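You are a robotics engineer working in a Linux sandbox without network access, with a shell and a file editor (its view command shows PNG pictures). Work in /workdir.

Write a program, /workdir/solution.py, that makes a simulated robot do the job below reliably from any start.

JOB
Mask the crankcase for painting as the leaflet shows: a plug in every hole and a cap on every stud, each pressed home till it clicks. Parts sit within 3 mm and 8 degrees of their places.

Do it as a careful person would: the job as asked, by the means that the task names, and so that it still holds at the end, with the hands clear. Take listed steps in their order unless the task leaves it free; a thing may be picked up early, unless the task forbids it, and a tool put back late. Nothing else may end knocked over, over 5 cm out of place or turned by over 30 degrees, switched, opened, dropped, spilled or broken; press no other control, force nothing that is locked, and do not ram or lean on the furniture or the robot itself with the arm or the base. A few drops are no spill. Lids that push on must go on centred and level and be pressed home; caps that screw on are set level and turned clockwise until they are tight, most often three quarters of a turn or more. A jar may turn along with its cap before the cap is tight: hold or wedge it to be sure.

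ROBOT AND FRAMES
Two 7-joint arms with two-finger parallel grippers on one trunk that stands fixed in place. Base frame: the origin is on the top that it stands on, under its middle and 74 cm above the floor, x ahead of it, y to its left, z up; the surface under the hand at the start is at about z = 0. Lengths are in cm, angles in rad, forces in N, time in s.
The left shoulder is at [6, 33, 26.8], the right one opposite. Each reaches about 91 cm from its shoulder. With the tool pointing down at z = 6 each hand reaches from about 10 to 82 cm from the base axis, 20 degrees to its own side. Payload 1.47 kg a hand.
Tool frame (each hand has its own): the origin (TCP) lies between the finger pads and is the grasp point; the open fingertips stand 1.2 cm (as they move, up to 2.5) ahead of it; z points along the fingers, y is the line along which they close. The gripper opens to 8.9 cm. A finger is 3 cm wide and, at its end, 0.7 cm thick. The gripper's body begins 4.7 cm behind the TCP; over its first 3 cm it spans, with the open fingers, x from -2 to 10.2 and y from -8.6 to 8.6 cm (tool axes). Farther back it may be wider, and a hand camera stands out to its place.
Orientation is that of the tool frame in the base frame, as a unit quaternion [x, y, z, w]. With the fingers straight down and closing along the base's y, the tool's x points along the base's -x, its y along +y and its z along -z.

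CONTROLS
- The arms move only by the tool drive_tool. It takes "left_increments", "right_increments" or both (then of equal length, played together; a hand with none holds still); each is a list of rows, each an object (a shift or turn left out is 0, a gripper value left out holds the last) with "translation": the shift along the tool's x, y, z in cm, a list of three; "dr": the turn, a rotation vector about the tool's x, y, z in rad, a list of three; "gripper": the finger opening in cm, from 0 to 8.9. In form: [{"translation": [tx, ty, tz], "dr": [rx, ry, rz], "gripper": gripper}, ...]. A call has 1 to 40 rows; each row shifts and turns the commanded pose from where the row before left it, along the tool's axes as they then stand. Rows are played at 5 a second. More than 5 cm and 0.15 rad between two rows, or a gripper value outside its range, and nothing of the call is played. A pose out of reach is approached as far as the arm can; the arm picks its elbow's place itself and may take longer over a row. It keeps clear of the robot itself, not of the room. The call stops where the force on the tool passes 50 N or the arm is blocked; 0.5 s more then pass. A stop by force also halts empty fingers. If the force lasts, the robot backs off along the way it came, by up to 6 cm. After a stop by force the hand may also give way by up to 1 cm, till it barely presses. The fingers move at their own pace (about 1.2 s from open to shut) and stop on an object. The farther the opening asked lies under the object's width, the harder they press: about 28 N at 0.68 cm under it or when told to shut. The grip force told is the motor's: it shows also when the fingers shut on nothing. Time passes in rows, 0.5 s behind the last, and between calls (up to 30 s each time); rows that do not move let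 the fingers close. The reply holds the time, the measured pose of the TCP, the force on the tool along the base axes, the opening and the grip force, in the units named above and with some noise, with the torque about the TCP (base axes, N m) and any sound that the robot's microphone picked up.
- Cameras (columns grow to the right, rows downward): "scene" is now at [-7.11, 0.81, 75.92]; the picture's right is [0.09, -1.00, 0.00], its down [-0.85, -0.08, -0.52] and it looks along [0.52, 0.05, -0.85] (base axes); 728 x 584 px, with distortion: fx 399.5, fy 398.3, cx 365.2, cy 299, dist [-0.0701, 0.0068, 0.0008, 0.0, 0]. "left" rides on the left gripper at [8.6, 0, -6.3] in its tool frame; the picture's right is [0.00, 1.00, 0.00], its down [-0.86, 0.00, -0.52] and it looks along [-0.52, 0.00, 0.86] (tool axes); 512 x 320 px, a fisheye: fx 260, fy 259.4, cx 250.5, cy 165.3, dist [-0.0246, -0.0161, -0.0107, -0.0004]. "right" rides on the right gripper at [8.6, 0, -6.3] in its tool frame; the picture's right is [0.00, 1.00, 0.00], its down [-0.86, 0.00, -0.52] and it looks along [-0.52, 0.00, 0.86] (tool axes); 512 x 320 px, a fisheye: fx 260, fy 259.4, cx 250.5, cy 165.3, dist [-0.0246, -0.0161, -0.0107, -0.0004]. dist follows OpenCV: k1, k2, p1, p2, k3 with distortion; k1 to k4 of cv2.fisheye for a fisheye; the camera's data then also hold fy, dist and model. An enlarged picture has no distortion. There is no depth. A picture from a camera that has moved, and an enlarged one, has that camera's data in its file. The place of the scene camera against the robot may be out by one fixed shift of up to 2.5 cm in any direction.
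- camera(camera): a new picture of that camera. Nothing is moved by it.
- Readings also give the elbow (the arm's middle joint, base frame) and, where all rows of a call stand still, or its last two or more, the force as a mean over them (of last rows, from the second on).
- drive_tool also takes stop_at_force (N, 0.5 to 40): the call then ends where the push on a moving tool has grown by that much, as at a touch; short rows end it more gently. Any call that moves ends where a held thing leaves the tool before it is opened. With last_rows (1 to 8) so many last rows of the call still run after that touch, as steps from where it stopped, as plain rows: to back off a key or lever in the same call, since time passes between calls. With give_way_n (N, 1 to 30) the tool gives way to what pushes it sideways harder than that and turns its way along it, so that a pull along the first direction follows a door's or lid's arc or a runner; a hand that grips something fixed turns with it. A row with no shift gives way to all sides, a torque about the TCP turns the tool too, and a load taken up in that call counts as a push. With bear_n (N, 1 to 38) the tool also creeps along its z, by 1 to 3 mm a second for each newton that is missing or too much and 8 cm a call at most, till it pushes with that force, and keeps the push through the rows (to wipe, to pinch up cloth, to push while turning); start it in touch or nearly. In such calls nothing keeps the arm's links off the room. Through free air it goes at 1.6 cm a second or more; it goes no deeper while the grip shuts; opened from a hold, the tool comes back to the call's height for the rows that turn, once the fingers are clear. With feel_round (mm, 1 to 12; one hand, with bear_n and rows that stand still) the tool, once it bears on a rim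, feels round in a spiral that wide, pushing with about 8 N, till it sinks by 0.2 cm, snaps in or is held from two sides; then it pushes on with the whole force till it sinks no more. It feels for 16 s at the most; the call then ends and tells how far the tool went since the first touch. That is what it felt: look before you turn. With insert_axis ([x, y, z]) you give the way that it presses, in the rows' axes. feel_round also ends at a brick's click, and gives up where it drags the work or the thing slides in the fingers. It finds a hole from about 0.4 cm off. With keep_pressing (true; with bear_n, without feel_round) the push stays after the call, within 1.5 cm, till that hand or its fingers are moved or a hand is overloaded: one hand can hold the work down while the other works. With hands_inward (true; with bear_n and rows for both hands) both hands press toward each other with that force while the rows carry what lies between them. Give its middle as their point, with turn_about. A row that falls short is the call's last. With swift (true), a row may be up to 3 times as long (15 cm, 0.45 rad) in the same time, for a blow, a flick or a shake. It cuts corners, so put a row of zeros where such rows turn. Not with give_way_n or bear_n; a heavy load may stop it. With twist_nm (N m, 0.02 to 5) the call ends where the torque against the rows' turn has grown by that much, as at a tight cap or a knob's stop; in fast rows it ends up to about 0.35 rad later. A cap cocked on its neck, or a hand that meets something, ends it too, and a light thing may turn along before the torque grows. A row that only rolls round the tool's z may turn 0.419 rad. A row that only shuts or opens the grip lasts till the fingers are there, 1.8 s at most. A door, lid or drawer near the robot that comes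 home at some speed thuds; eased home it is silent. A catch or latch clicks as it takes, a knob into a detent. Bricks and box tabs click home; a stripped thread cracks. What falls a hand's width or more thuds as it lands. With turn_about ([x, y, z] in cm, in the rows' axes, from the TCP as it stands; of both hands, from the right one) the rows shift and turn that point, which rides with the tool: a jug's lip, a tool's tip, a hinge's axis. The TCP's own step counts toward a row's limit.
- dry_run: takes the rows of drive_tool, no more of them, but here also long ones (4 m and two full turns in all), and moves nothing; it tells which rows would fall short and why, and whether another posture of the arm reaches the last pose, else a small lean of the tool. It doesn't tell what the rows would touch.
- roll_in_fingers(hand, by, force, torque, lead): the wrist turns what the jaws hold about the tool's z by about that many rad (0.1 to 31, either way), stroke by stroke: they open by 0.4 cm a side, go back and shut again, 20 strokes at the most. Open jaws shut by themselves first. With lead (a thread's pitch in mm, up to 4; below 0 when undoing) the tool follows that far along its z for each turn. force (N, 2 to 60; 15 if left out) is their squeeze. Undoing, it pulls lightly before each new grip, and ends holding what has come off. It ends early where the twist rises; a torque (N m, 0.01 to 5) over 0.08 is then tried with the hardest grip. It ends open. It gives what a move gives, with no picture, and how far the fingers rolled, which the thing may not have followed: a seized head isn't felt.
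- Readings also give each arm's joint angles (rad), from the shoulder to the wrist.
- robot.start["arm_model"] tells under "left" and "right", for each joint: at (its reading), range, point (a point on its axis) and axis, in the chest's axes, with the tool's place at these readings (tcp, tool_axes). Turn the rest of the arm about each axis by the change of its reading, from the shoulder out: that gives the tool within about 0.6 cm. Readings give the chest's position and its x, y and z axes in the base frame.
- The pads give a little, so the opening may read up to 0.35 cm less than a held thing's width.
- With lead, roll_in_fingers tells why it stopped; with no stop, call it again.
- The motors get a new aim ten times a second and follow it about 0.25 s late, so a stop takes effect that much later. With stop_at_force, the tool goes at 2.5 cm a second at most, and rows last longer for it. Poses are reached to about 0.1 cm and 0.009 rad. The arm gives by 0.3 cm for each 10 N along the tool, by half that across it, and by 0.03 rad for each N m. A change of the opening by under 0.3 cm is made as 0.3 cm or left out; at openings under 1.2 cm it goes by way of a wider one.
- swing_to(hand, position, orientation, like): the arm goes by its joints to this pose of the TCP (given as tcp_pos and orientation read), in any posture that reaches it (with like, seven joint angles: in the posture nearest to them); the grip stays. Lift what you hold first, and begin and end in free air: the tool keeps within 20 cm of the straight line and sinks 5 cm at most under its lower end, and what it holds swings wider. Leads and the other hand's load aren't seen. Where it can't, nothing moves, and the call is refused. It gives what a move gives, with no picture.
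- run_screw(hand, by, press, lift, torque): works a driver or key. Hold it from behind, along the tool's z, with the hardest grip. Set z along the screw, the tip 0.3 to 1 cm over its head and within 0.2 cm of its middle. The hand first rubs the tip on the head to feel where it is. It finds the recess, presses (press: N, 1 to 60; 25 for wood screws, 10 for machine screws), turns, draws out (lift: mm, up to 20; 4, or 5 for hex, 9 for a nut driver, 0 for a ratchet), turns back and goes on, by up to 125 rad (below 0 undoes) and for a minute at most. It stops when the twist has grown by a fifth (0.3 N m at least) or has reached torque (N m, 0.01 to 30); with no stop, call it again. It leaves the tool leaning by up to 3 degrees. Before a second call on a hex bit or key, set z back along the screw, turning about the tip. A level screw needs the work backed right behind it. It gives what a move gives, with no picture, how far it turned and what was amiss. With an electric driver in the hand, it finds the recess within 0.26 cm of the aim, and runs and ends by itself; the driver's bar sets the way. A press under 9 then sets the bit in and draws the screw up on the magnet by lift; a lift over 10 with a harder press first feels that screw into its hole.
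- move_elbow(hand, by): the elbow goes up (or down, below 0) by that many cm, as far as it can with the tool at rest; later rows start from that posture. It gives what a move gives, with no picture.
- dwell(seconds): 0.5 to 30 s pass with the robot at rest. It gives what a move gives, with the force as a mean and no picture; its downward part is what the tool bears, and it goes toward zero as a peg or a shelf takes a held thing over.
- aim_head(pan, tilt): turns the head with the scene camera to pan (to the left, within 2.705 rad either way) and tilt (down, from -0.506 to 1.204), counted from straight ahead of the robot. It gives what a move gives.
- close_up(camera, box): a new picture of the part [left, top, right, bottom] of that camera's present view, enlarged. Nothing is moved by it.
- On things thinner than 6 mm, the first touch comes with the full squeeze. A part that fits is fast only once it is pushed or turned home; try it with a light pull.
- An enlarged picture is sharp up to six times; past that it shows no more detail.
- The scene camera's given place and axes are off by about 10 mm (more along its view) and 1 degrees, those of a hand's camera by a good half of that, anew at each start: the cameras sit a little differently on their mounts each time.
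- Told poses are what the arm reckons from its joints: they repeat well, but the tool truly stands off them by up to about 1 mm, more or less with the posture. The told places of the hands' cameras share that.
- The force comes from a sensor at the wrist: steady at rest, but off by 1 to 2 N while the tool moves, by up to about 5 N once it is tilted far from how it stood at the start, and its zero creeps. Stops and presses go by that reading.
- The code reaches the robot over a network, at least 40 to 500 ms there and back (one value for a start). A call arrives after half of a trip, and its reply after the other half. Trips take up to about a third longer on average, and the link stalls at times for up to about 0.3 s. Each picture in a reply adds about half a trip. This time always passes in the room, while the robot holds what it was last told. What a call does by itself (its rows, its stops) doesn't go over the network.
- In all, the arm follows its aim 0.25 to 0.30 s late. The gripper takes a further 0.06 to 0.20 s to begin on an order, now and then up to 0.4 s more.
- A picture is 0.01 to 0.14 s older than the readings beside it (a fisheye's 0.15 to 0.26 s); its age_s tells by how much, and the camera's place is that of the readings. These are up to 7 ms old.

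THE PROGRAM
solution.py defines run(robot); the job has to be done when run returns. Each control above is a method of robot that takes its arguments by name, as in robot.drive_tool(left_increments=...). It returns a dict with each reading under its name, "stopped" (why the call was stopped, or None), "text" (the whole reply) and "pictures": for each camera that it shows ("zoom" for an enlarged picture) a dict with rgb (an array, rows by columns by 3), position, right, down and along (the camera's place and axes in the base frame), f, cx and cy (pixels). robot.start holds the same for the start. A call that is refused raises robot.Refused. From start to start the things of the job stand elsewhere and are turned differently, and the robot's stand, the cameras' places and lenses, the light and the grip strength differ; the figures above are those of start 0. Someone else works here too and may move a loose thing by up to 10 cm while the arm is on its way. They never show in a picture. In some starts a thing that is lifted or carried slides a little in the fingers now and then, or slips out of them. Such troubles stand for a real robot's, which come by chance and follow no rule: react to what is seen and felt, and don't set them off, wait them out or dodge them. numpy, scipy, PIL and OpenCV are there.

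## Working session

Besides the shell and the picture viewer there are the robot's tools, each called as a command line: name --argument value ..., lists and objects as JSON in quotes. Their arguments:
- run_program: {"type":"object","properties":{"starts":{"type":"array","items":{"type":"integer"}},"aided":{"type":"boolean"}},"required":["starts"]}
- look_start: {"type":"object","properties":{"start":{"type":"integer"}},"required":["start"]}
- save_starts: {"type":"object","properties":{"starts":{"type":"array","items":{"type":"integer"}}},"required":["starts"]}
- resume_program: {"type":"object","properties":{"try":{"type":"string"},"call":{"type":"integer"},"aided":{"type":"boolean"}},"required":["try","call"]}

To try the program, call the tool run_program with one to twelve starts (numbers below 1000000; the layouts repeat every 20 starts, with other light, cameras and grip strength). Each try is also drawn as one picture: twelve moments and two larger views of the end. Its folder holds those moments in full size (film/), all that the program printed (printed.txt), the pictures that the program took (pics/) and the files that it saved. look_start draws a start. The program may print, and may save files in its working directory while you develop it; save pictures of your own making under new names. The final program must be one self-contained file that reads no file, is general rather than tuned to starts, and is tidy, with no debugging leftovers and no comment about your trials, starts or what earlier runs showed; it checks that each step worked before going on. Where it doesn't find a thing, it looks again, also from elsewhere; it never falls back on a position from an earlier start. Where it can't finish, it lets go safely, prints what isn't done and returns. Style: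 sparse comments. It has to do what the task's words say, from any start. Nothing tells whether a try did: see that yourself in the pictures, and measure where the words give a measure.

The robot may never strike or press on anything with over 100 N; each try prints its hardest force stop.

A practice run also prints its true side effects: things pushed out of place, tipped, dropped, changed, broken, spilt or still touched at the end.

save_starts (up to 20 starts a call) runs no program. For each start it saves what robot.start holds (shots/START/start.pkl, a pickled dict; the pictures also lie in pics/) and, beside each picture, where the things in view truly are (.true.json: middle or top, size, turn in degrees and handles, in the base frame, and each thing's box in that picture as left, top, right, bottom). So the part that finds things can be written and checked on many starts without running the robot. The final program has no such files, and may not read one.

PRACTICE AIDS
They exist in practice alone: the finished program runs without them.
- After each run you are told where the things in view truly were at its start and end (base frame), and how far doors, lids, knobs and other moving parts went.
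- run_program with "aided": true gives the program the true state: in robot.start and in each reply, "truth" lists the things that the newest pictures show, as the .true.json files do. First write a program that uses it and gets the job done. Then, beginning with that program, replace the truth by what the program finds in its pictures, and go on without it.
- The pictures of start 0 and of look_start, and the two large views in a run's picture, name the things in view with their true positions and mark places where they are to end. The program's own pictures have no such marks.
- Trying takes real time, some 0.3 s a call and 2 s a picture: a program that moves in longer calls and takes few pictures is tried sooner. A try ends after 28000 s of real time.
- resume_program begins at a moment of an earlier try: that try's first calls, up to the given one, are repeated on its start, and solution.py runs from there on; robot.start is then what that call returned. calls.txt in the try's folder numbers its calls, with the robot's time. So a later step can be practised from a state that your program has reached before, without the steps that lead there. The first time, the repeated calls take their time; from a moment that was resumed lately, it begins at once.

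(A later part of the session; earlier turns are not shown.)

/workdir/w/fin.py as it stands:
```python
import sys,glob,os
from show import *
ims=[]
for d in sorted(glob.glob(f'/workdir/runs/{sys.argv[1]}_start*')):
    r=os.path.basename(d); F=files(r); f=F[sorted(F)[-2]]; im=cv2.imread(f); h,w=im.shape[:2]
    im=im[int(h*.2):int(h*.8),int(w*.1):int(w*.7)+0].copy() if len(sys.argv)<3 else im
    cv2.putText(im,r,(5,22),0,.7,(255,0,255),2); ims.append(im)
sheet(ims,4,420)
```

View /workdir/w/m.png

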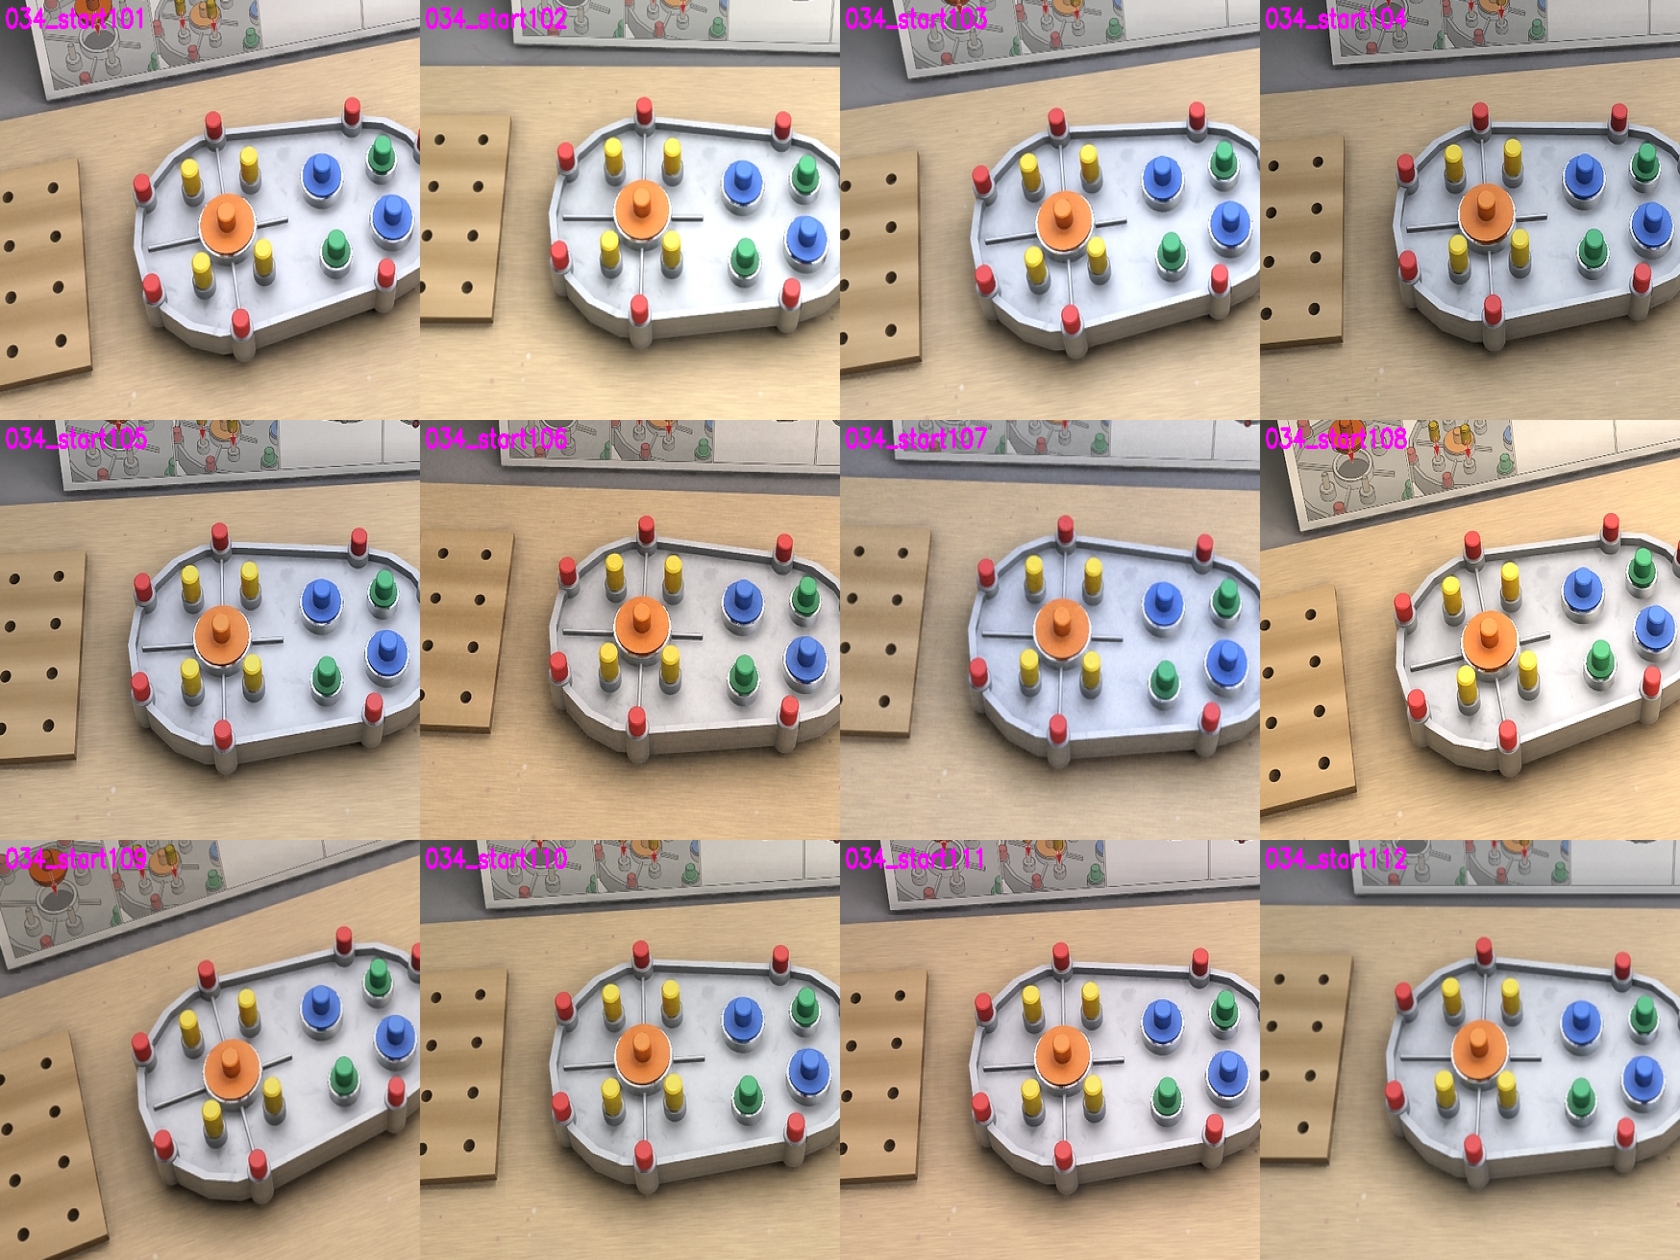

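run_program --starts '[113,114,115,116,117,118,119,120,121,122,123,124]' --aided false

```text
start 113: the program ran to its end; ended at 1279 s after 982 calls; force stops 0; side effects: none; picture: runs/035_start113/film.png
truly, at the start (base frame, cm): small plug middle [48.4, 25.4, 1.9], turned -133.0 degrees; small plug middle [36.5, 8.9, 1.9], turned -81.0 degrees; small plug middle [48.4, 20.6, 1.9], turned 180.0 degrees; small plug middle [40.5, 9.9, 1.9], turned 24.0 degrees; small plug middle [32.8, 21.1, 1.9], turned 90.0 degrees; small plug middle [50.4, -6.1, 1.9], turned -126.0 degrees; small plug middle [56.2, 28.3, 0.7], turned 171.0 degrees; small plug middle [49.8, 10.4, 1.9], turned -101.0 degrees; medium plug middle [40.7, 21.7, 2.6], turned 116.0 degrees; medium plug middle [31.5, 28.0, 2.6], turned 130.0 degrees; large plug middle [33.5, -27.5, 2.6], turned -90.0 degrees; large plug middle [30.9, -38.9, 2.6], turned 163.0 degrees; wide plug middle [39.3, -38.1, 2.6], turned -137.0 degrees; stud cap middle [44.8, -26.0, 2.0], turned -27.0 degrees; stud cap middle [49.2, -33.8, 2.0], turned -119.0 degrees; stud cap middle [35.7, -22.8, 2.0], turned 178.0 degrees
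truly, at the end (base frame, cm): small plug middle [44.0, -13.6, 5.2], turned 100.0 degrees; small plug middle [33.7, 5.3, 5.2], turned 130.0 degrees; small plug middle [29.8, -1.4, 5.2], turned 87.0 degrees; small plug middle [34.6, -19.4, 5.2], turned -47.0 degrees; small plug middle [45.2, -1.4, 5.2], turned 92.0 degrees; small plug middle [41.4, 5.3, 5.2], turned 180.0 degrees; small plug middle [31.0, -13.6, 5.2], turned -117.0 degrees; small plug middle [40.5, -19.4, 5.2], turned -63.0 degrees; medium plug middle [33.7, -10.0, 5.3], turned 70.0 degrees; medium plug middle [40.1, -15.4, 5.3], turned 70.0 degrees; large plug middle [39.7, -10.0, 5.3], turned -60.0 degrees; large plug middle [35.3, -15.2, 5.3], turned -167.0 degrees; wide plug middle [37.5, -1.4, 5.3], turned -77.0 degrees; stud cap middle [41.1, 1.2, 6.1], turned 79.0 degrees; stud cap middle [33.9, -3.9, 6.1], turned 156.0 degrees; stud cap middle [33.9, 1.1, 6.1], turned 84.0 degrees
Trying again: the stud cap has been moved
Every plug and cap is home.

start 114: the program ran to its end; ended at 1494 s after 996 calls; force stops 0; side effects: none; picture: runs/035_start114/film.png
truly, at the start (base frame, cm): small plug middle [51.8, 26.7, 1.9], turned 47.0 degrees; small plug middle [50.4, 14.9, 1.9], turned -175.0 degrees; small plug middle [47.0, 25.6, 1.9], turned -119.0 degrees; small plug middle [48.5, -0.6, 1.9], turned -120.0 degrees; small plug middle [33.1, 22.1, 1.9], turned 134.0 degrees; small plug middle [51.3, 4.5, 1.9], turned -116.0 degrees; small plug middle [39.9, 27.9, 1.9], turned -74.0 degrees; small plug middle [47.4, 9.6, 1.9], turned -118.0 degrees; medium plug middle [38.9, 20.8, 2.6], turned 56.0 degrees; medium plug middle [46.7, 32.4, 1.1], turned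 173.0 degrees; large plug middle [44.4, -25.6, 2.6], turned 1.0 degrees; large plug middle [49.3, -36.5, 2.6], turned -112.0 degrees; wide plug middle [36.1, -39.1, 2.6], turned -67.0 degrees; stud cap middle [51.1, -13.9, 2.0], turned 44.0 degrees; stud cap middle [38.9, -48.1, 0.8], turned 155.0 degrees; stud cap middle [48.4, -6.3, 2.0], turned -101.0 degrees
truly, at the end (base frame, cm): small plug middle [29.9, -1.4, 5.2], turned 64.0 degrees; small plug middle [40.5, -19.4, 5.2], turned -45.0 degrees; small plug middle [44.1, -13.6, 5.2], turned 90.0 degrees; small plug middle [41.4, 5.3, 5.2], turned 175.0 degrees; small plug middle [45.3, -1.4, 5.2], turned 117.0 degrees; small plug middle [33.7, 5.3, 5.2], turned 163.0 degrees; small plug middle [31.1, -13.6, 5.2], turned -27.0 degrees; small plug middle [34.6, -19.4, 5.2], turned -2.0 degrees; medium plug middle [33.8, -10.0, 5.3], turned 11.0 degrees; medium plug middle [40.2, -15.4, 5.3], turned 10.0 degrees; large plug middle [39.8, -10.0, 5.3], turned 31.0 degrees; large plug middle [35.4, -15.2, 5.3], turned -66.0 degrees; wide plug middle [37.6, -1.4, 5.3], turned -22.0 degrees; stud cap middle [41.2, 1.1, 6.1], turned 40.0 degrees; stud cap middle [41.2, -3.9, 6.1], turned -47.0 degrees; stud cap middle [34.0, 1.1, 6.1], turned 90.0 degrees
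Trying again: the large plug has been moved
Every plug and cap is home.

start 115: the program ran to its end; ended at 1260 s after 906 calls; force stops 0; side effects: none; picture: runs/035_start115/film.png
truly, at the start (base frame, cm): small plug middle [28.0, 22.5, 2.6], turned -90.0 degrees; small plug middle [28.0, 18.5, 2.6], turned -90.0 degrees; small plug middle [38.3, 33.9, 1.9], turned -105.0 degrees; small plug middle [45.3, 9.2, 1.9], turned -68.0 degrees; small plug middle [39.4, 26.7, 1.9], turned -123.0 degrees; small plug middle [45.7, 4.9, 1.9], turned -16.0 degrees; small plug middle [52.3, 21.6, 0.7], turned -29.0 degrees; small plug middle [38.5, 14.8, 1.9], turned 33.0 degrees; medium plug middle [47.1, 32.0, 2.6], turned 13.0 degrees; medium plug middle [33.1, 32.6, 2.6], turned -36.0 degrees; large plug middle [39.6, -20.8, 2.6], turned -111.0 degrees; large plug middle [30.6, -35.8, 2.6], turned 34.0 degrees; wide plug middle [42.6, -37.3, 2.6], turned -177.0 degrees; stud cap middle [26.4, -18.3, 1.9], turned -121.0 degrees; stud cap middle [27.6, -27.8, 1.9], turned -121.0 degrees; stud cap middle [44.9, -11.9, 1.9], turned -106.0 degrees
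truly, at the end (base frame, cm): small plug middle [40.3, 3.6, 5.2], turned -130.0 degrees; small plug middle [24.9, 3.6, 5.2], turned -134.0 degrees; small plug middle [26.1, -8.6, 5.2], turned -65.0 degrees; small plug middle [29.6, -14.4, 5.2], turned -22.0 degrees; small plug middle [39.1, -8.6, 5.2], turned -93.0 degrees; small plug middle [35.5, -14.4, 5.2], turned -17.0 degrees; small plug middle [28.7, 10.3, 5.2], turned 27.0 degrees; small plug middle [36.4, 10.3, 5.2], turned 176.0 degrees; medium plug middle [28.8, -5.0, 5.3], turned -47.0 degrees; medium plug middle [35.2, -10.4, 5.3], turned -96.0 degrees; large plug middle [34.8, -5.0, 5.3], turned -74.0 degrees; large plug middle [30.4, -10.2, 5.3], turned 64.0 degrees; wide plug middle [32.6, 3.6, 5.3], turned -117.0 degrees; stud cap middle [29.0, 1.1, 6.1], turned -54.0 degrees; stud cap middle [36.2, 6.1, 6.1], turned -44.0 degrees; stud cap middle [29.0, 6.1, 6.1], turned -145.0 degrees
Every plug and cap is home.

start 116: the program ran to its end; ended at 1271 s after 894 calls; force stops 0; side effects: none; picture: runs/035_start116/film.png
truly, at the start (base frame, cm): small plug middle [35.1, 36.0, 0.7], turned 92.0 degrees; small plug middle [44.1, -7.0, 1.9], turned -95.0 degrees; small plug middle [36.4, 26.5, 1.9], turned 12.0 degrees; small plug middle [43.5, 17.4, 1.9], turned -143.0 degrees; small plug middle [40.8, 29.9, 1.9], turned 66.0 degrees; small plug middle [46.7, 8.1, 1.9], turned 26.0 degrees; small plug middle [44.8, 25.0, 1.9], turned 19.0 degrees; small plug middle [39.5, 14.3, 1.9], turned -97.0 degrees; medium plug middle [29.4, 31.3, 2.6], turned -124.0 degrees; medium plug middle [44.5, 29.0, 2.6], turned 55.0 degrees; large plug middle [28.5, -22.5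, 2.6], turned -90.0 degrees; large plug middle [36.8, -41.2, 1.4], turned -18.0 degrees; wide plug middle [29.4, -39.1, 2.2], turned 67.0 degrees; stud cap middle [46.6, 1.7, 2.0], turned -110.0 degrees; stud cap middle [42.5, -40.9, 0.8], turned -77.0 degrees; stud cap middle [33.0, -19.9, 2.0], turned 22.0 degrees
truly, at the end (base frame, cm): small plug middle [26.1, -8.6, 5.2], turned -175.0 degrees; small plug middle [28.7, 10.3, 5.2], turned 92.0 degrees; small plug middle [40.2, 3.6, 5.2], turned 93.0 degrees; small plug middle [29.6, -14.4, 5.2], turned -4.0 degrees; small plug middle [39.1, -8.6, 5.2], turned -58.0 degrees; small plug middle [35.5, -14.4, 5.2], turned -40.0 degrees; small plug middle [24.8, 3.6, 5.2], turned 66.0 degrees; small plug middle [36.4, 10.3, 5.2], turned 34.0 degrees; medium plug middle [35.2, -10.4, 5.3], turned -154.0 degrees; medium plug middle [28.8, -5.0, 5.3], turned -4.0 degrees; large plug middle [34.8, -5.0, 5.3], turned -75.0 degrees; large plug middle [30.4, -10.2, 5.3], turned 42.0 degrees; wide plug middle [32.5, 3.6, 5.3], turned 177.0 degrees; stud cap middle [28.9, 6.1, 6.1], turned 25.0 degrees; stud cap middle [36.2, 1.1, 6.1], turned -47.0 degrees; stud cap middle [28.9, 1.1, 6.1], turned -62.0 degrees
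Every plug and cap is home.

start 117: the program ran to its end; ended at 1599 s after 977 calls; force stops 0; side effects: none; picture: runs/035_start117/film.png
truly, at the start (base frame, cm): small plug middle [39.2, 26.0, 1.9], turned -73.0 degrees; small plug middle [38.1, 15.2, 1.9], turned -153.0 degrees; small plug middle [28.3, 27.3, 1.9], turned -112.0 degrees; small plug middle [46.7, -7.1, 1.9], turned -111.0 degrees; small plug middle [28.6, 32.5, 1.9], turned 66.0 degrees; small plug middle [46.1, 1.7, 1.9], turned -42.0 degrees; small plug middle [32.6, 32.6, 1.9], turned -115.0 degrees; small plug middle [45.8, 15.3, 1.9], turned -69.0 degrees; medium plug middle [50.1, 24.4, 1.1], turned 68.0 degrees; medium plug middle [39.3, 33.2, 2.6], turned 79.0 degrees; large plug middle [41.2, -21.6, 2.6], turned 121.0 degrees; large plug middle [33.3, -33.9, 2.6], turned -122.0 degrees; wide plug middle [44.3, -39.7, 2.0], turned -172.0 degrees; stud cap middle [46.0, -14.7, 2.0], turned -119.0 degrees; stud cap middle [39.6, -34.5, 2.0], turned -129.0 degrees; stud cap middle [46.5, -23.3, 2.0], turned -177.0 degrees
truly, at the end (base frame, cm): small plug middle [40.3, 3.6, 5.2], turned -50.0 degrees; small plug middle [36.4, 10.3, 5.2], turned 174.0 degrees; small plug middle [39.1, -8.6, 5.2], turned -35.0 degrees; small plug middle [35.5, -14.4, 5.2], turned -71.0 degrees; small plug middle [24.9, 3.6, 5.2], turned -88.0 degrees; small plug middle [29.6, -14.4, 5.2], turned -4.0 degrees; small plug middle [26.1, -8.6, 5.2], turned -65.0 degrees; small plug middle [28.7, 10.3, 5.2], turned 7.0 degrees; medium plug middle [28.8, -5.0, 5.3], turned -35.0 degrees; medium plug middle [35.2, -10.4, 5.3], turned 19.0 degrees; large plug middle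 [34.8, -5.0, 5.3], turned 151.0 degrees; large plug middle [30.4, -10.2, 5.3], turned -77.0 degrees; wide plug middle [32.6, 3.6, 5.3], turned -80.0 degrees; stud cap middle [29.0, 1.1, 6.1], turned 1.0 degrees; stud cap middle [36.2, 1.1, 6.1], turned -30.0 degrees; stud cap middle [29.0, 6.1, 6.1], turned 104.0 degrees
Every plug and cap is home.

start 118: the program ran to its end; ended at 1397 s after 940 calls; force stops 0; side effects: none; picture: runs/035_start118/film.png
truly, at the start (base frame, cm): small plug middle [26.5, 31.3, 1.9], turned -148.0 degrees; small plug middle [42.1, 14.5, 1.9], turned 174.0 degrees; small plug middle [31.5, 33.7, 1.9], turned 12.0 degrees; small plug middle [32.0, 18.5, 2.6], turned -90.0 degrees; small plug middle [36.3, 34.9, 1.2], turned 102.0 degrees; small plug middle [43.2, 1.3, 1.9], turned -4.0 degrees; small plug middle [28.0, 27.0, 1.9], turned 164.0 degrees; small plug middle [45.8, 7.3, 1.9], turned -70.0 degrees; medium plug middle [45.9, 21.8, 2.6], turned -157.0 degrees; medium plug middle [43.4, 27.6, 2.6], turned -19.0 degrees; large plug middle [36.2, -18.8, 2.6], turned 103.0 degrees; large plug middle [30.8, -37.0, 2.6], turned -80.0 degrees; wide plug middle [30.0, -27.9, 2.6], turned 89.0 degrees; stud cap middle [43.5, -10.1, 2.0], turned 123.0 degrees; stud cap middle [43.1, -39.0, 1.4], turned -90.0 degrees; stud cap middle [46.8, -11.8, 2.0], turned -85.0 degrees
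truly, at the end (base frame, cm): small plug middle [26.1, -8.6, 5.2], turned -64.0 degrees; small plug middle [36.4, 10.3, 5.2], turned -26.0 degrees; small plug middle [24.9, 3.6, 5.2], turned 66.0 degrees; small plug middle [40.3, 3.6, 5.2], turned -107.0 degrees; small plug middle [39.1, -8.6, 5.2], turned -113.0 degrees; small plug middle [35.5, -14.4, 5.2], turned -18.0 degrees; small plug middle [28.7, 10.3, 5.2], turned 29.0 degrees; small plug middle [29.6, -14.4, 5.2], turned -26.0 degrees; medium plug middle [28.8, -5.0, 5.3], turned 155.0 degrees; medium plug middle [35.2, -10.4, 5.3], turned -79.0 degrees; large plug middle [34.8, -5.0, 5.3], turned 118.0 degrees; large plug middle [30.4, -10.2, 5.3], turned -4.0 degrees; wide plug middle [32.6, 3.6, 5.3], turned 165.0 degrees; stud cap middle [29.0, 6.1, 6.1], turned 120.0 degrees; stud cap middle [29.0, 1.1, 6.1], turned -47.0 degrees; stud cap middle [36.2, 6.1, 6.1], turned 179.0 degrees
Trying again: stopped (left hand): the held thing left the tool; the commanded pose is now the measured one
Trying again: the stud cap has been moved
Every plug and cap is home.

start 119: the program ran to its end; ended at 1493 s after 970 calls; force stops 0; side effects: none; picture: runs/035_start119/film.png
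truly, at the start (base frame, cm): small plug middle [46.3, 21.4, 1.9], turned -23.0 degrees; small plug middle [48.7, 13.8, 1.9], turned -52.0 degrees; small plug middle [38.5, 24.1, 1.9], turned -23.0 degrees; small plug middle [36.1, 9.7, 1.9], turned -7.0 degrees; small plug middle [45.1, 28.4, 1.9], turned -167.0 degrees; small plug middle [51.8, 1.7, 1.9], turned -51.0 degrees; small plug middle [34.6, 25.0, 1.9], turned -100.0 degrees; small plug middle [51.5, -5.7, 1.9], turned -160.0 degrees; medium plug middle [40.6, 28.0, 2.6], turned 178.0 degrees; medium plug middle [50.3, 20.6, 2.6], turned 149.0 degrees; large plug middle [33.5, -27.5, 2.6], turned -90.0 degrees; large plug middle [43.7, -36.5, 2.6], turned -92.0 degrees; wide plug middle [47.7, -30.0, 2.6], turned -22.0 degrees; stud cap middle [45.3, -23.1, 1.9], turned -137.0 degrees; stud cap middle [34.2, -40.0, 1.9], turned -105.0 degrees; stud cap middle [51.4, -9.7, 1.9], turned -142.0 degrees
truly, at the end (base frame, cm): small plug middle [31.1, -13.5, 5.2], turned -82.0 degrees; small plug middle [29.9, -1.3, 5.2], turned 67.0 degrees; small plug middle [45.3, -1.3, 5.2], turned 98.0 degrees; small plug middle [40.5, -19.3, 5.2], turned -16.0 degrees; small plug middle [44.1, -13.5, 5.2], turned -113.0 degrees; small plug middle [41.4, 5.3, 5.2], turned 176.0 degrees; small plug middle [34.6, -19.3, 5.2], turned -28.0 degrees; small plug middle [33.7, 5.3, 5.2], turned 108.0 degrees; medium plug middle [40.2, -15.3, 5.3], turned 118.0 degrees; medium plug middle [33.8, -9.9, 5.3], turned 104.0 degrees; large plug middle [35.4, -15.1, 5.3], turned -75.0 degrees; large plug middle [39.8, -9.9, 5.3], turned -47.0 degrees; wide plug middle [37.6, -1.3, 5.3], turned 23.0 degrees; stud cap middle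 [41.2, 1.2, 6.1], turned 96.0 degrees; stud cap middle [34.0, -3.9, 6.1], turned 167.0 degrees; stud cap middle [34.0, 1.2, 6.1], turned 17.0 degrees
Trying again: it is not where it seemed to be
Every plug and cap is home.

start 120: the program ran to its end; ended at 1465 s after 877 calls; force stops 0; side effects: none; picture: runs/035_start120/film.png
truly, at the start (base frame, cm): small plug middle [50.5, 29.2, 1.9], turned -125.0 degrees; small plug middle [40.6, 19.2, 1.9], turned 118.0 degrees; small plug middle [43.2, 38.2, 1.9], turned -157.0 degrees; small plug middle [37.0, 23.5, 2.6], turned -90.0 degrees; small plug middle [46.2, 31.9, 1.9], turned -145.0 degrees; small plug middle [50.3, 16.7, 1.9], turned -66.0 degrees; small plug middle [49.9, 38.6, 1.9], turned -172.0 degrees; small plug middle [48.6, 10.5, 1.9], turned 145.0 degrees; medium plug middle [41.2, 32.7, 2.6], turned 59.0 degrees; medium plug middle [33.2, 38.5, 2.6], turned 61.0 degrees; large plug middle [35.4, -14.2, 2.6], turned -80.0 degrees; large plug middle [31.5, -20.9, 2.6], turned -46.0 degrees; wide plug middle [39.3, -34.5, 2.1], turned 37.0 degrees; stud cap middle [50.3, -7.3, 1.9], turned -113.0 degrees; stud cap middle [42.6, -26.2, 1.9], turned 166.0 degrees; stud cap middle [48.9, 5.0, 1.9], turned 128.0 degrees
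truly, at the end (base frame, cm): small plug middle [33.7, 15.3, 5.2], turned 1.0 degrees; small plug middle [41.4, 15.3, 5.2], turned 176.0 degrees; small plug middle [44.1, -3.6, 5.2], turned -88.0 degrees; small plug middle [45.3, 8.6, 5.2], turned -118.0 degrees; small plug middle [31.1, -3.6, 5.2], turned -161.0 degrees; small plug middle [34.6, -9.4, 5.2], turned -5.0 degrees; small plug middle [29.9, 8.6, 5.2], turned 49.0 degrees; small plug middle [40.5, -9.4, 5.2], turned -16.0 degrees; medium plug middle [33.8, 0.0, 5.3], turned 14.0 degrees; medium plug middle [40.2, -5.4, 5.3], turned 1.0 degrees; large plug middle [39.8, 0.0, 5.3], turned -80.0 degrees; large plug middle [35.4, -5.2, 5.3], turned -31.0 degrees; wide plug middle [37.6, 8.6, 5.3], turned 130.0 degrees; stud cap middle [34.0, 6.1, 6.1], turned 128.0 degrees; stud cap middle [41.2, 6.1, 6.1], turned -45.0 degrees; stud cap middle [34.0, 11.1, 6.1], turned -156.0 degrees
Every plug and cap is home.

start 121: the program ran to its end; ended at 1461 s after 980 calls; force stops 0; side effects: none; picture: runs/035_start121/film.png
truly, at the start (base frame, cm): small plug middle [31.8, 28.6, 1.9], turned 36.0 degrees; small plug middle [27.1, 9.9, 1.9], turned 24.0 degrees; small plug middle [41.4, 21.4, 1.9], turned 96.0 degrees; small plug middle [32.3, 9.6, 1.9], turned -24.0 degrees; small plug middle [32.8, 22.5, 1.9], turned 85.0 degrees; small plug middle [43.4, -19.4, 1.9], turned 3.0 degrees; small plug middle [45.2, 16.9, 1.9], turned -150.0 degrees; small plug middle [45.6, 10.9, 1.9], turned -166.0 degrees; medium plug middle [27.7, 26.1, 2.6], turned -45.0 degrees; medium plug middle [42.3, 26.1, 2.6], turned -132.0 degrees; large plug middle [28.5, -27.5, 2.6], turned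 -90.0 degrees; large plug middle [39.3, -32.1, 2.6], turned -61.0 degrees; wide plug middle [44.1, -38.8, 2.6], turned 177.0 degrees; stud cap middle [34.2, -28.2, 2.0], turned -161.0 degrees; stud cap middle [35.5, -46.0, 0.8], turned -70.0 degrees; stud cap middle [42.6, -25.2, 2.0], turned 158.0 degrees
truly, at the end (base frame, cm): small plug middle [26.1, -13.6, 5.2], turned -86.0 degrees; small plug middle [40.3, -1.4, 5.2], turned 71.0 degrees; small plug middle [29.6, -19.4, 5.2], turned -25.0 degrees; small plug middle [28.7, 5.3, 5.2], turned 80.0 degrees; small plug middle [39.1, -13.6, 5.2], turned 150.0 degrees; small plug middle [36.4, 5.3, 5.2], turned 168.0 degrees; small plug middle [35.5, -19.4, 5.2], turned -19.0 degrees; small plug middle [24.9, -1.4, 5.2], turned 86.0 degrees; medium plug middle [28.8, -10.0, 5.3], turned -75.0 degrees; medium plug middle [35.2, -15.4, 5.3], turned 168.0 degrees; large plug middle [30.4, -15.2, 5.3], turned -90.0 degrees; large plug middle [34.8, -10.0, 5.3], turned -17.0 degrees; wide plug middle [32.6, -1.4, 5.3], turned -129.0 degrees; stud cap middle [36.2, 1.1, 6.1], turned 82.0 degrees; stud cap middle [36.2, -3.9, 6.1], turned -47.0 degrees; stud cap middle [28.9, 1.1, 6.1], turned 90.0 degrees
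Trying again: the small plug has been moved
Every plug and cap is home.

start 122: the program ran to its end; ended at 1734 s after 1014 calls; force stops 0; side effects: none; picture: runs/035_start122/film.png
truly, at the start (base frame, cm): small plug middle [29.9, 30.8, 1.9], turned 155.0 degrees; small plug middle [43.9, 4.7, 1.9], turned 126.0 degrees; small plug middle [30.6, 27.5, 1.9], turned -148.0 degrees; small plug middle [44.0, 9.8, 1.9], turned -63.0 degrees; small plug middle [42.5, 26.5, 1.9], turned -170.0 degrees; small plug middle [45.3, -5.0, 1.9], turned -103.0 degrees; small plug middle [45.8, 34.1, 1.9], turned -35.0 degrees; small plug middle [26.3, 14.7, 1.9], turned -53.0 degrees; medium plug middle [26.6, 27.0, 2.6], turned 166.0 degrees; medium plug middle [37.7, 36.1, 1.1], turned -177.0 degrees; large plug middle [29.9, -20.5, 2.6], turned -19.0 degrees; large plug middle [45.3, -35.7, 2.6], turned 173.0 degrees; wide plug middle [37.6, -40.7, 1.4], turned -61.0 degrees; stud cap middle [34.3, -22.7, 1.9], turned 107.0 degrees; stud cap middle [37.4, -34.7, 1.9], turned 93.0 degrees; stud cap middle [46.4, -23.1, 1.9], turned -106.0 degrees
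truly, at the end (base frame, cm): small plug middle [39.0, -8.5, 5.2], turned 79.0 degrees; small plug middle [35.5, -14.3, 5.2], turned -63.0 degrees; small plug middle [40.2, 3.7, 5.2], turned 96.0 degrees; small plug middle [26.0, -8.5, 5.2], turned -63.0 degrees; small plug middle [28.7, 10.3, 5.2], turned 24.0 degrees; small plug middle [29.6, -14.3, 5.2], turned -4.0 degrees; small plug middle [24.8, 3.7, 5.2], turned 59.0 degrees; small plug middle [36.4, 10.3, 5.2], turned 151.0 degrees; medium plug middle [28.7, -4.9, 5.3], turned 137.0 degrees; medium plug middle [35.1, -10.3, 5.3], turned -158.0 degrees; large plug middle [30.3, -10.1, 5.3], turned -4.0 degrees; large plug middle [34.7, -4.9, 5.3], turned -143.0 degrees; wide plug middle [32.5, 3.7, 5.3], turned 14.0 degrees; stud cap middle [28.9, 6.2, 6.1], turned 75.0 degrees; stud cap middle [36.1, 1.1, 6.1], turned 4.0 degrees; stud cap middle [36.1, 6.2, 6.1], turned -55.0 degrees
Trying again: the arm does not follow its way
Every plug and cap is home.

start 123: the program ran to its end; ended at 1506 s after 907 calls; force stops 0; side effects: none; picture: runs/035_start123/film.png
truly, at the start (base frame, cm): small plug middle [26.9, 32.6, 1.9], turned -15.0 degrees; small plug middle [38.3, 15.0, 1.9], turned -38.0 degrees; small plug middle [47.1, 29.3, 1.9], turned 148.0 degrees; small plug middle [32.0, 18.5, 2.6], turned -90.0 degrees; small plug middle [42.8, 26.8, 1.9], turned -79.0 degrees; small plug middle [26.8, 15.4, 1.9], turned -53.0 degrees; small plug middle [39.0, 29.6, 1.9], turned 25.0 degrees; small plug middle [45.5, -8.5, 1.9], turned -75.0 degrees; medium plug middle [30.6, 30.4, 2.6], turned -70.0 degrees; medium plug middle [45.0, 33.3, 2.6], turned -120.0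 degrees; large plug middle [30.8, -19.3, 2.6], turned -145.0 degrees; large plug middle [41.0, -26.3, 2.6], turned -85.0 degrees; wide plug middle [31.1, -39.7, 2.0], turned -15.0 degrees; stud cap middle [45.6, -12.2, 2.0], turned -142.0 degrees; stud cap middle [38.2, -31.1, 2.0], turned 39.0 degrees; stud cap middle [46.8, -3.7, 2.0], turned -131.0 degrees
truly, at the end (base frame, cm): small plug middle [26.1, -8.6, 5.2], turned -23.0 degrees; small plug middle [35.5, -14.4, 5.2], turned -77.0 degrees; small plug middle [24.9, 3.6, 5.2], turned 65.0 degrees; small plug middle [40.3, 3.6, 5.2], turned -95.0 degrees; small plug middle [28.7, 10.3, 5.2], turned 5.0 degrees; small plug middle [36.4, 10.3, 5.2], turned 159.0 degrees; small plug middle [39.1, -8.6, 5.2], turned -116.0 degrees; small plug middle [29.6, -14.4, 5.2], turned -11.0 degrees; medium plug middle [28.8, -5.0, 5.3], turned -130.0 degrees; medium plug middle [35.2, -10.4, 5.3], turned 179.0 degrees; large plug middle [30.4, -10.2, 5.3], turned -131.0 degrees; large plug middle [34.8, -5.0, 5.3], turned -40.0 degrees; wide plug middle [32.6, 3.6, 5.3], turned 77.0 degrees; stud cap middle [29.0, 6.2, 6.1], turned 123.0 degrees; stud cap middle [36.2, 6.2, 6.1], turned -38.0 degrees; stud cap middle [29.0, 1.1, 6.1], turned -93.0 degrees
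Every plug and cap is home.

start 124: the program ran to its end; ended at 1554 s after 947 calls; force stops 0; side effects: none; picture: runs/035_start124/film.png
truly, at the start (base frame, cm): small plug middle [44.9, 21.5, 1.9], turned 10.0 degrees; small plug middle [33.0, 13.5, 2.6], turned -90.0 degrees; small plug middle [50.3, 33.0, 0.7], turned -76.0 degrees; small plug middle [35.6, 9.2, 1.9], turned 20.0 degrees; small plug middle [57.9, 17.4, 0.7], turned -38.0 degrees; small plug middle [41.0, 10.3, 1.9], turned 129.0 degrees; small plug middle [44.7, 26.8, 1.9], turned 161.0 degrees; small plug middle [41.0, 13.5, 2.6], turned -114.0 degrees; medium plug middle [34.9, 23.7, 2.6], turned 36.0 degrees; medium plug middle [40.8, 20.9, 2.6], turned 13.0 degrees; large plug middle [48.7, -24.0, 2.6], turned 70.0 degrees; large plug middle [39.6, -39.5, 2.6], turned -161.0 degrees; wide plug middle [47.3, -31.3, 2.6], turned -4.0 degrees; stud cap middle [48.4, -6.9, 2.0], turned 17.0 degrees; stud cap middle [34.8, -41.7, 2.0], turned 33.0 degrees; stud cap middle [48.3, -15.5, 2.0], turned 32.0 degrees
truly, at the end (base frame, cm): small plug middle [29.9, -1.4, 5.2], turned 64.0 degrees; small plug middle [45.3, -1.3, 5.2], turned -78.0 degrees; small plug middle [34.6, -19.3, 5.2], turned -169.0 degrees; small plug middle [41.4, 5.3, 5.2], turned 176.0 degrees; small plug middle [40.5, -19.3, 5.2], turned -111.0 degrees; small plug middle [33.7, 5.3, 5.2], turned 139.0 degrees; small plug middle [31.1, -13.6, 5.2], turned 79.0 degrees; small plug middle [44.1, -13.5, 5.2], turned -146.0 degrees; medium plug middle [40.2, -15.4, 5.3], turned -5.0 degrees; medium plug middle [33.8, -10.0, 5.3], turned -29.0 degrees; large plug middle [39.8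, -10.0, 5.3], turned 93.0 degrees; large plug middle [35.4, -15.2, 5.3], turned -117.0 degrees; wide plug middle [37.6, -1.4, 5.3], turned 41.0 degrees; stud cap middle [34.0, 1.2, 6.1], turned 93.0 degrees; stud cap middle [34.0, -3.9, 6.1], turned 141.0 degrees; stud cap middle [41.2, 1.2, 6.1], turned 104.0 degrees
Every plug and cap is home.
```

```bash
cd /workdir/w; python3 fin.py 035; cd ..; cmp solution.py w/final.py && cmp solution.py runs/035_start124/solution.py && echo same; ls hook.py resume.txt 2>&1; grep -n "#" solution.py
```

```text
same
ls: cannot access 'hook.py': No such file or directory
ls: cannot access 'resume.txt': No such file or directory
11:# Lengths are in cm, poses are 4x4 matrices in the base frame.
108:# The right arm as balls (link, x, y, z, radius) about its shoulder, all joints at zero; the left is its mirror image.
116:# The gripper's body, camera and fittings as balls (x, y, z, radius) in the tool frame.
409:        # The tilts at which it may be set down, with their costs: a flanged plug settles on its foot, others lie.
434:# A colour is a test on log(red / green) and log(green / blue). Seats are counted from the crankcase's widest bore.
448:# Each hole as (x, y, radius, outer radius of its boss).
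557:                # The true edge lies where the colour is half way between that inside and that outside.
820:        # A lying part is taken with a corner of the pads, which reaches below its axis.
836:    # The fingers must miss the part's wider pieces, and the boss or the board that it is brought to.
935:    # Poses at one place that are turned alike form a group; the arm is tried on the best of each.
```

View /workdir/w/m.png

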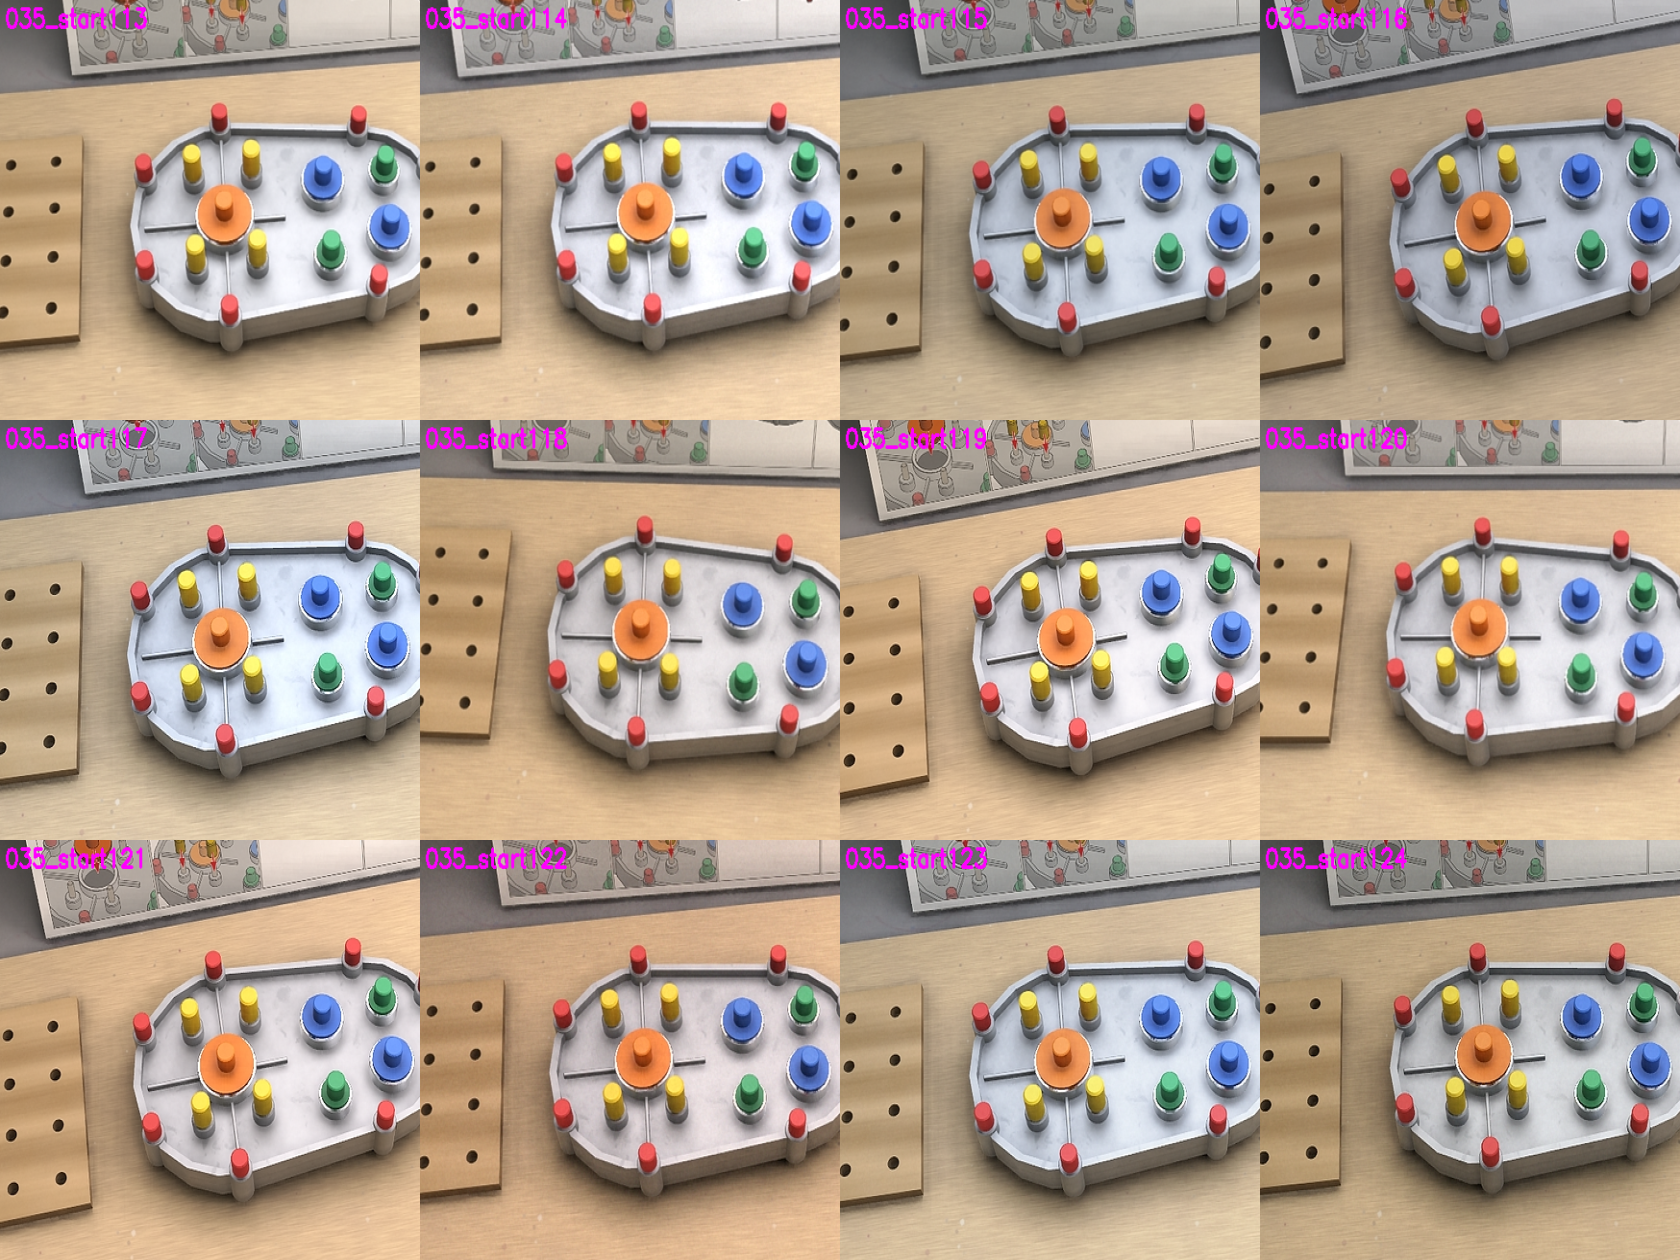

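View /workdir/runs/035_start122/film.png

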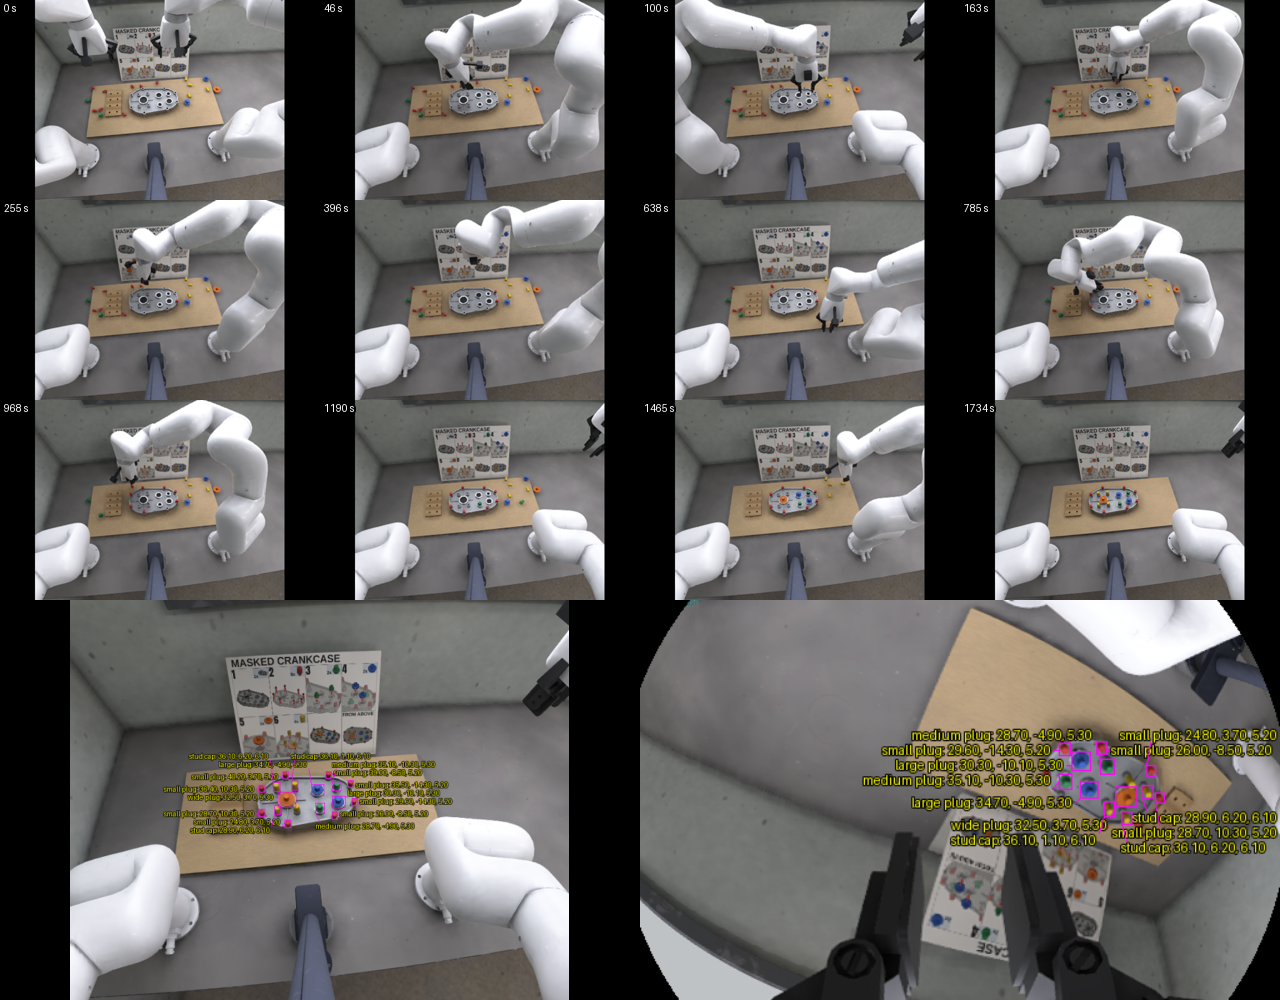

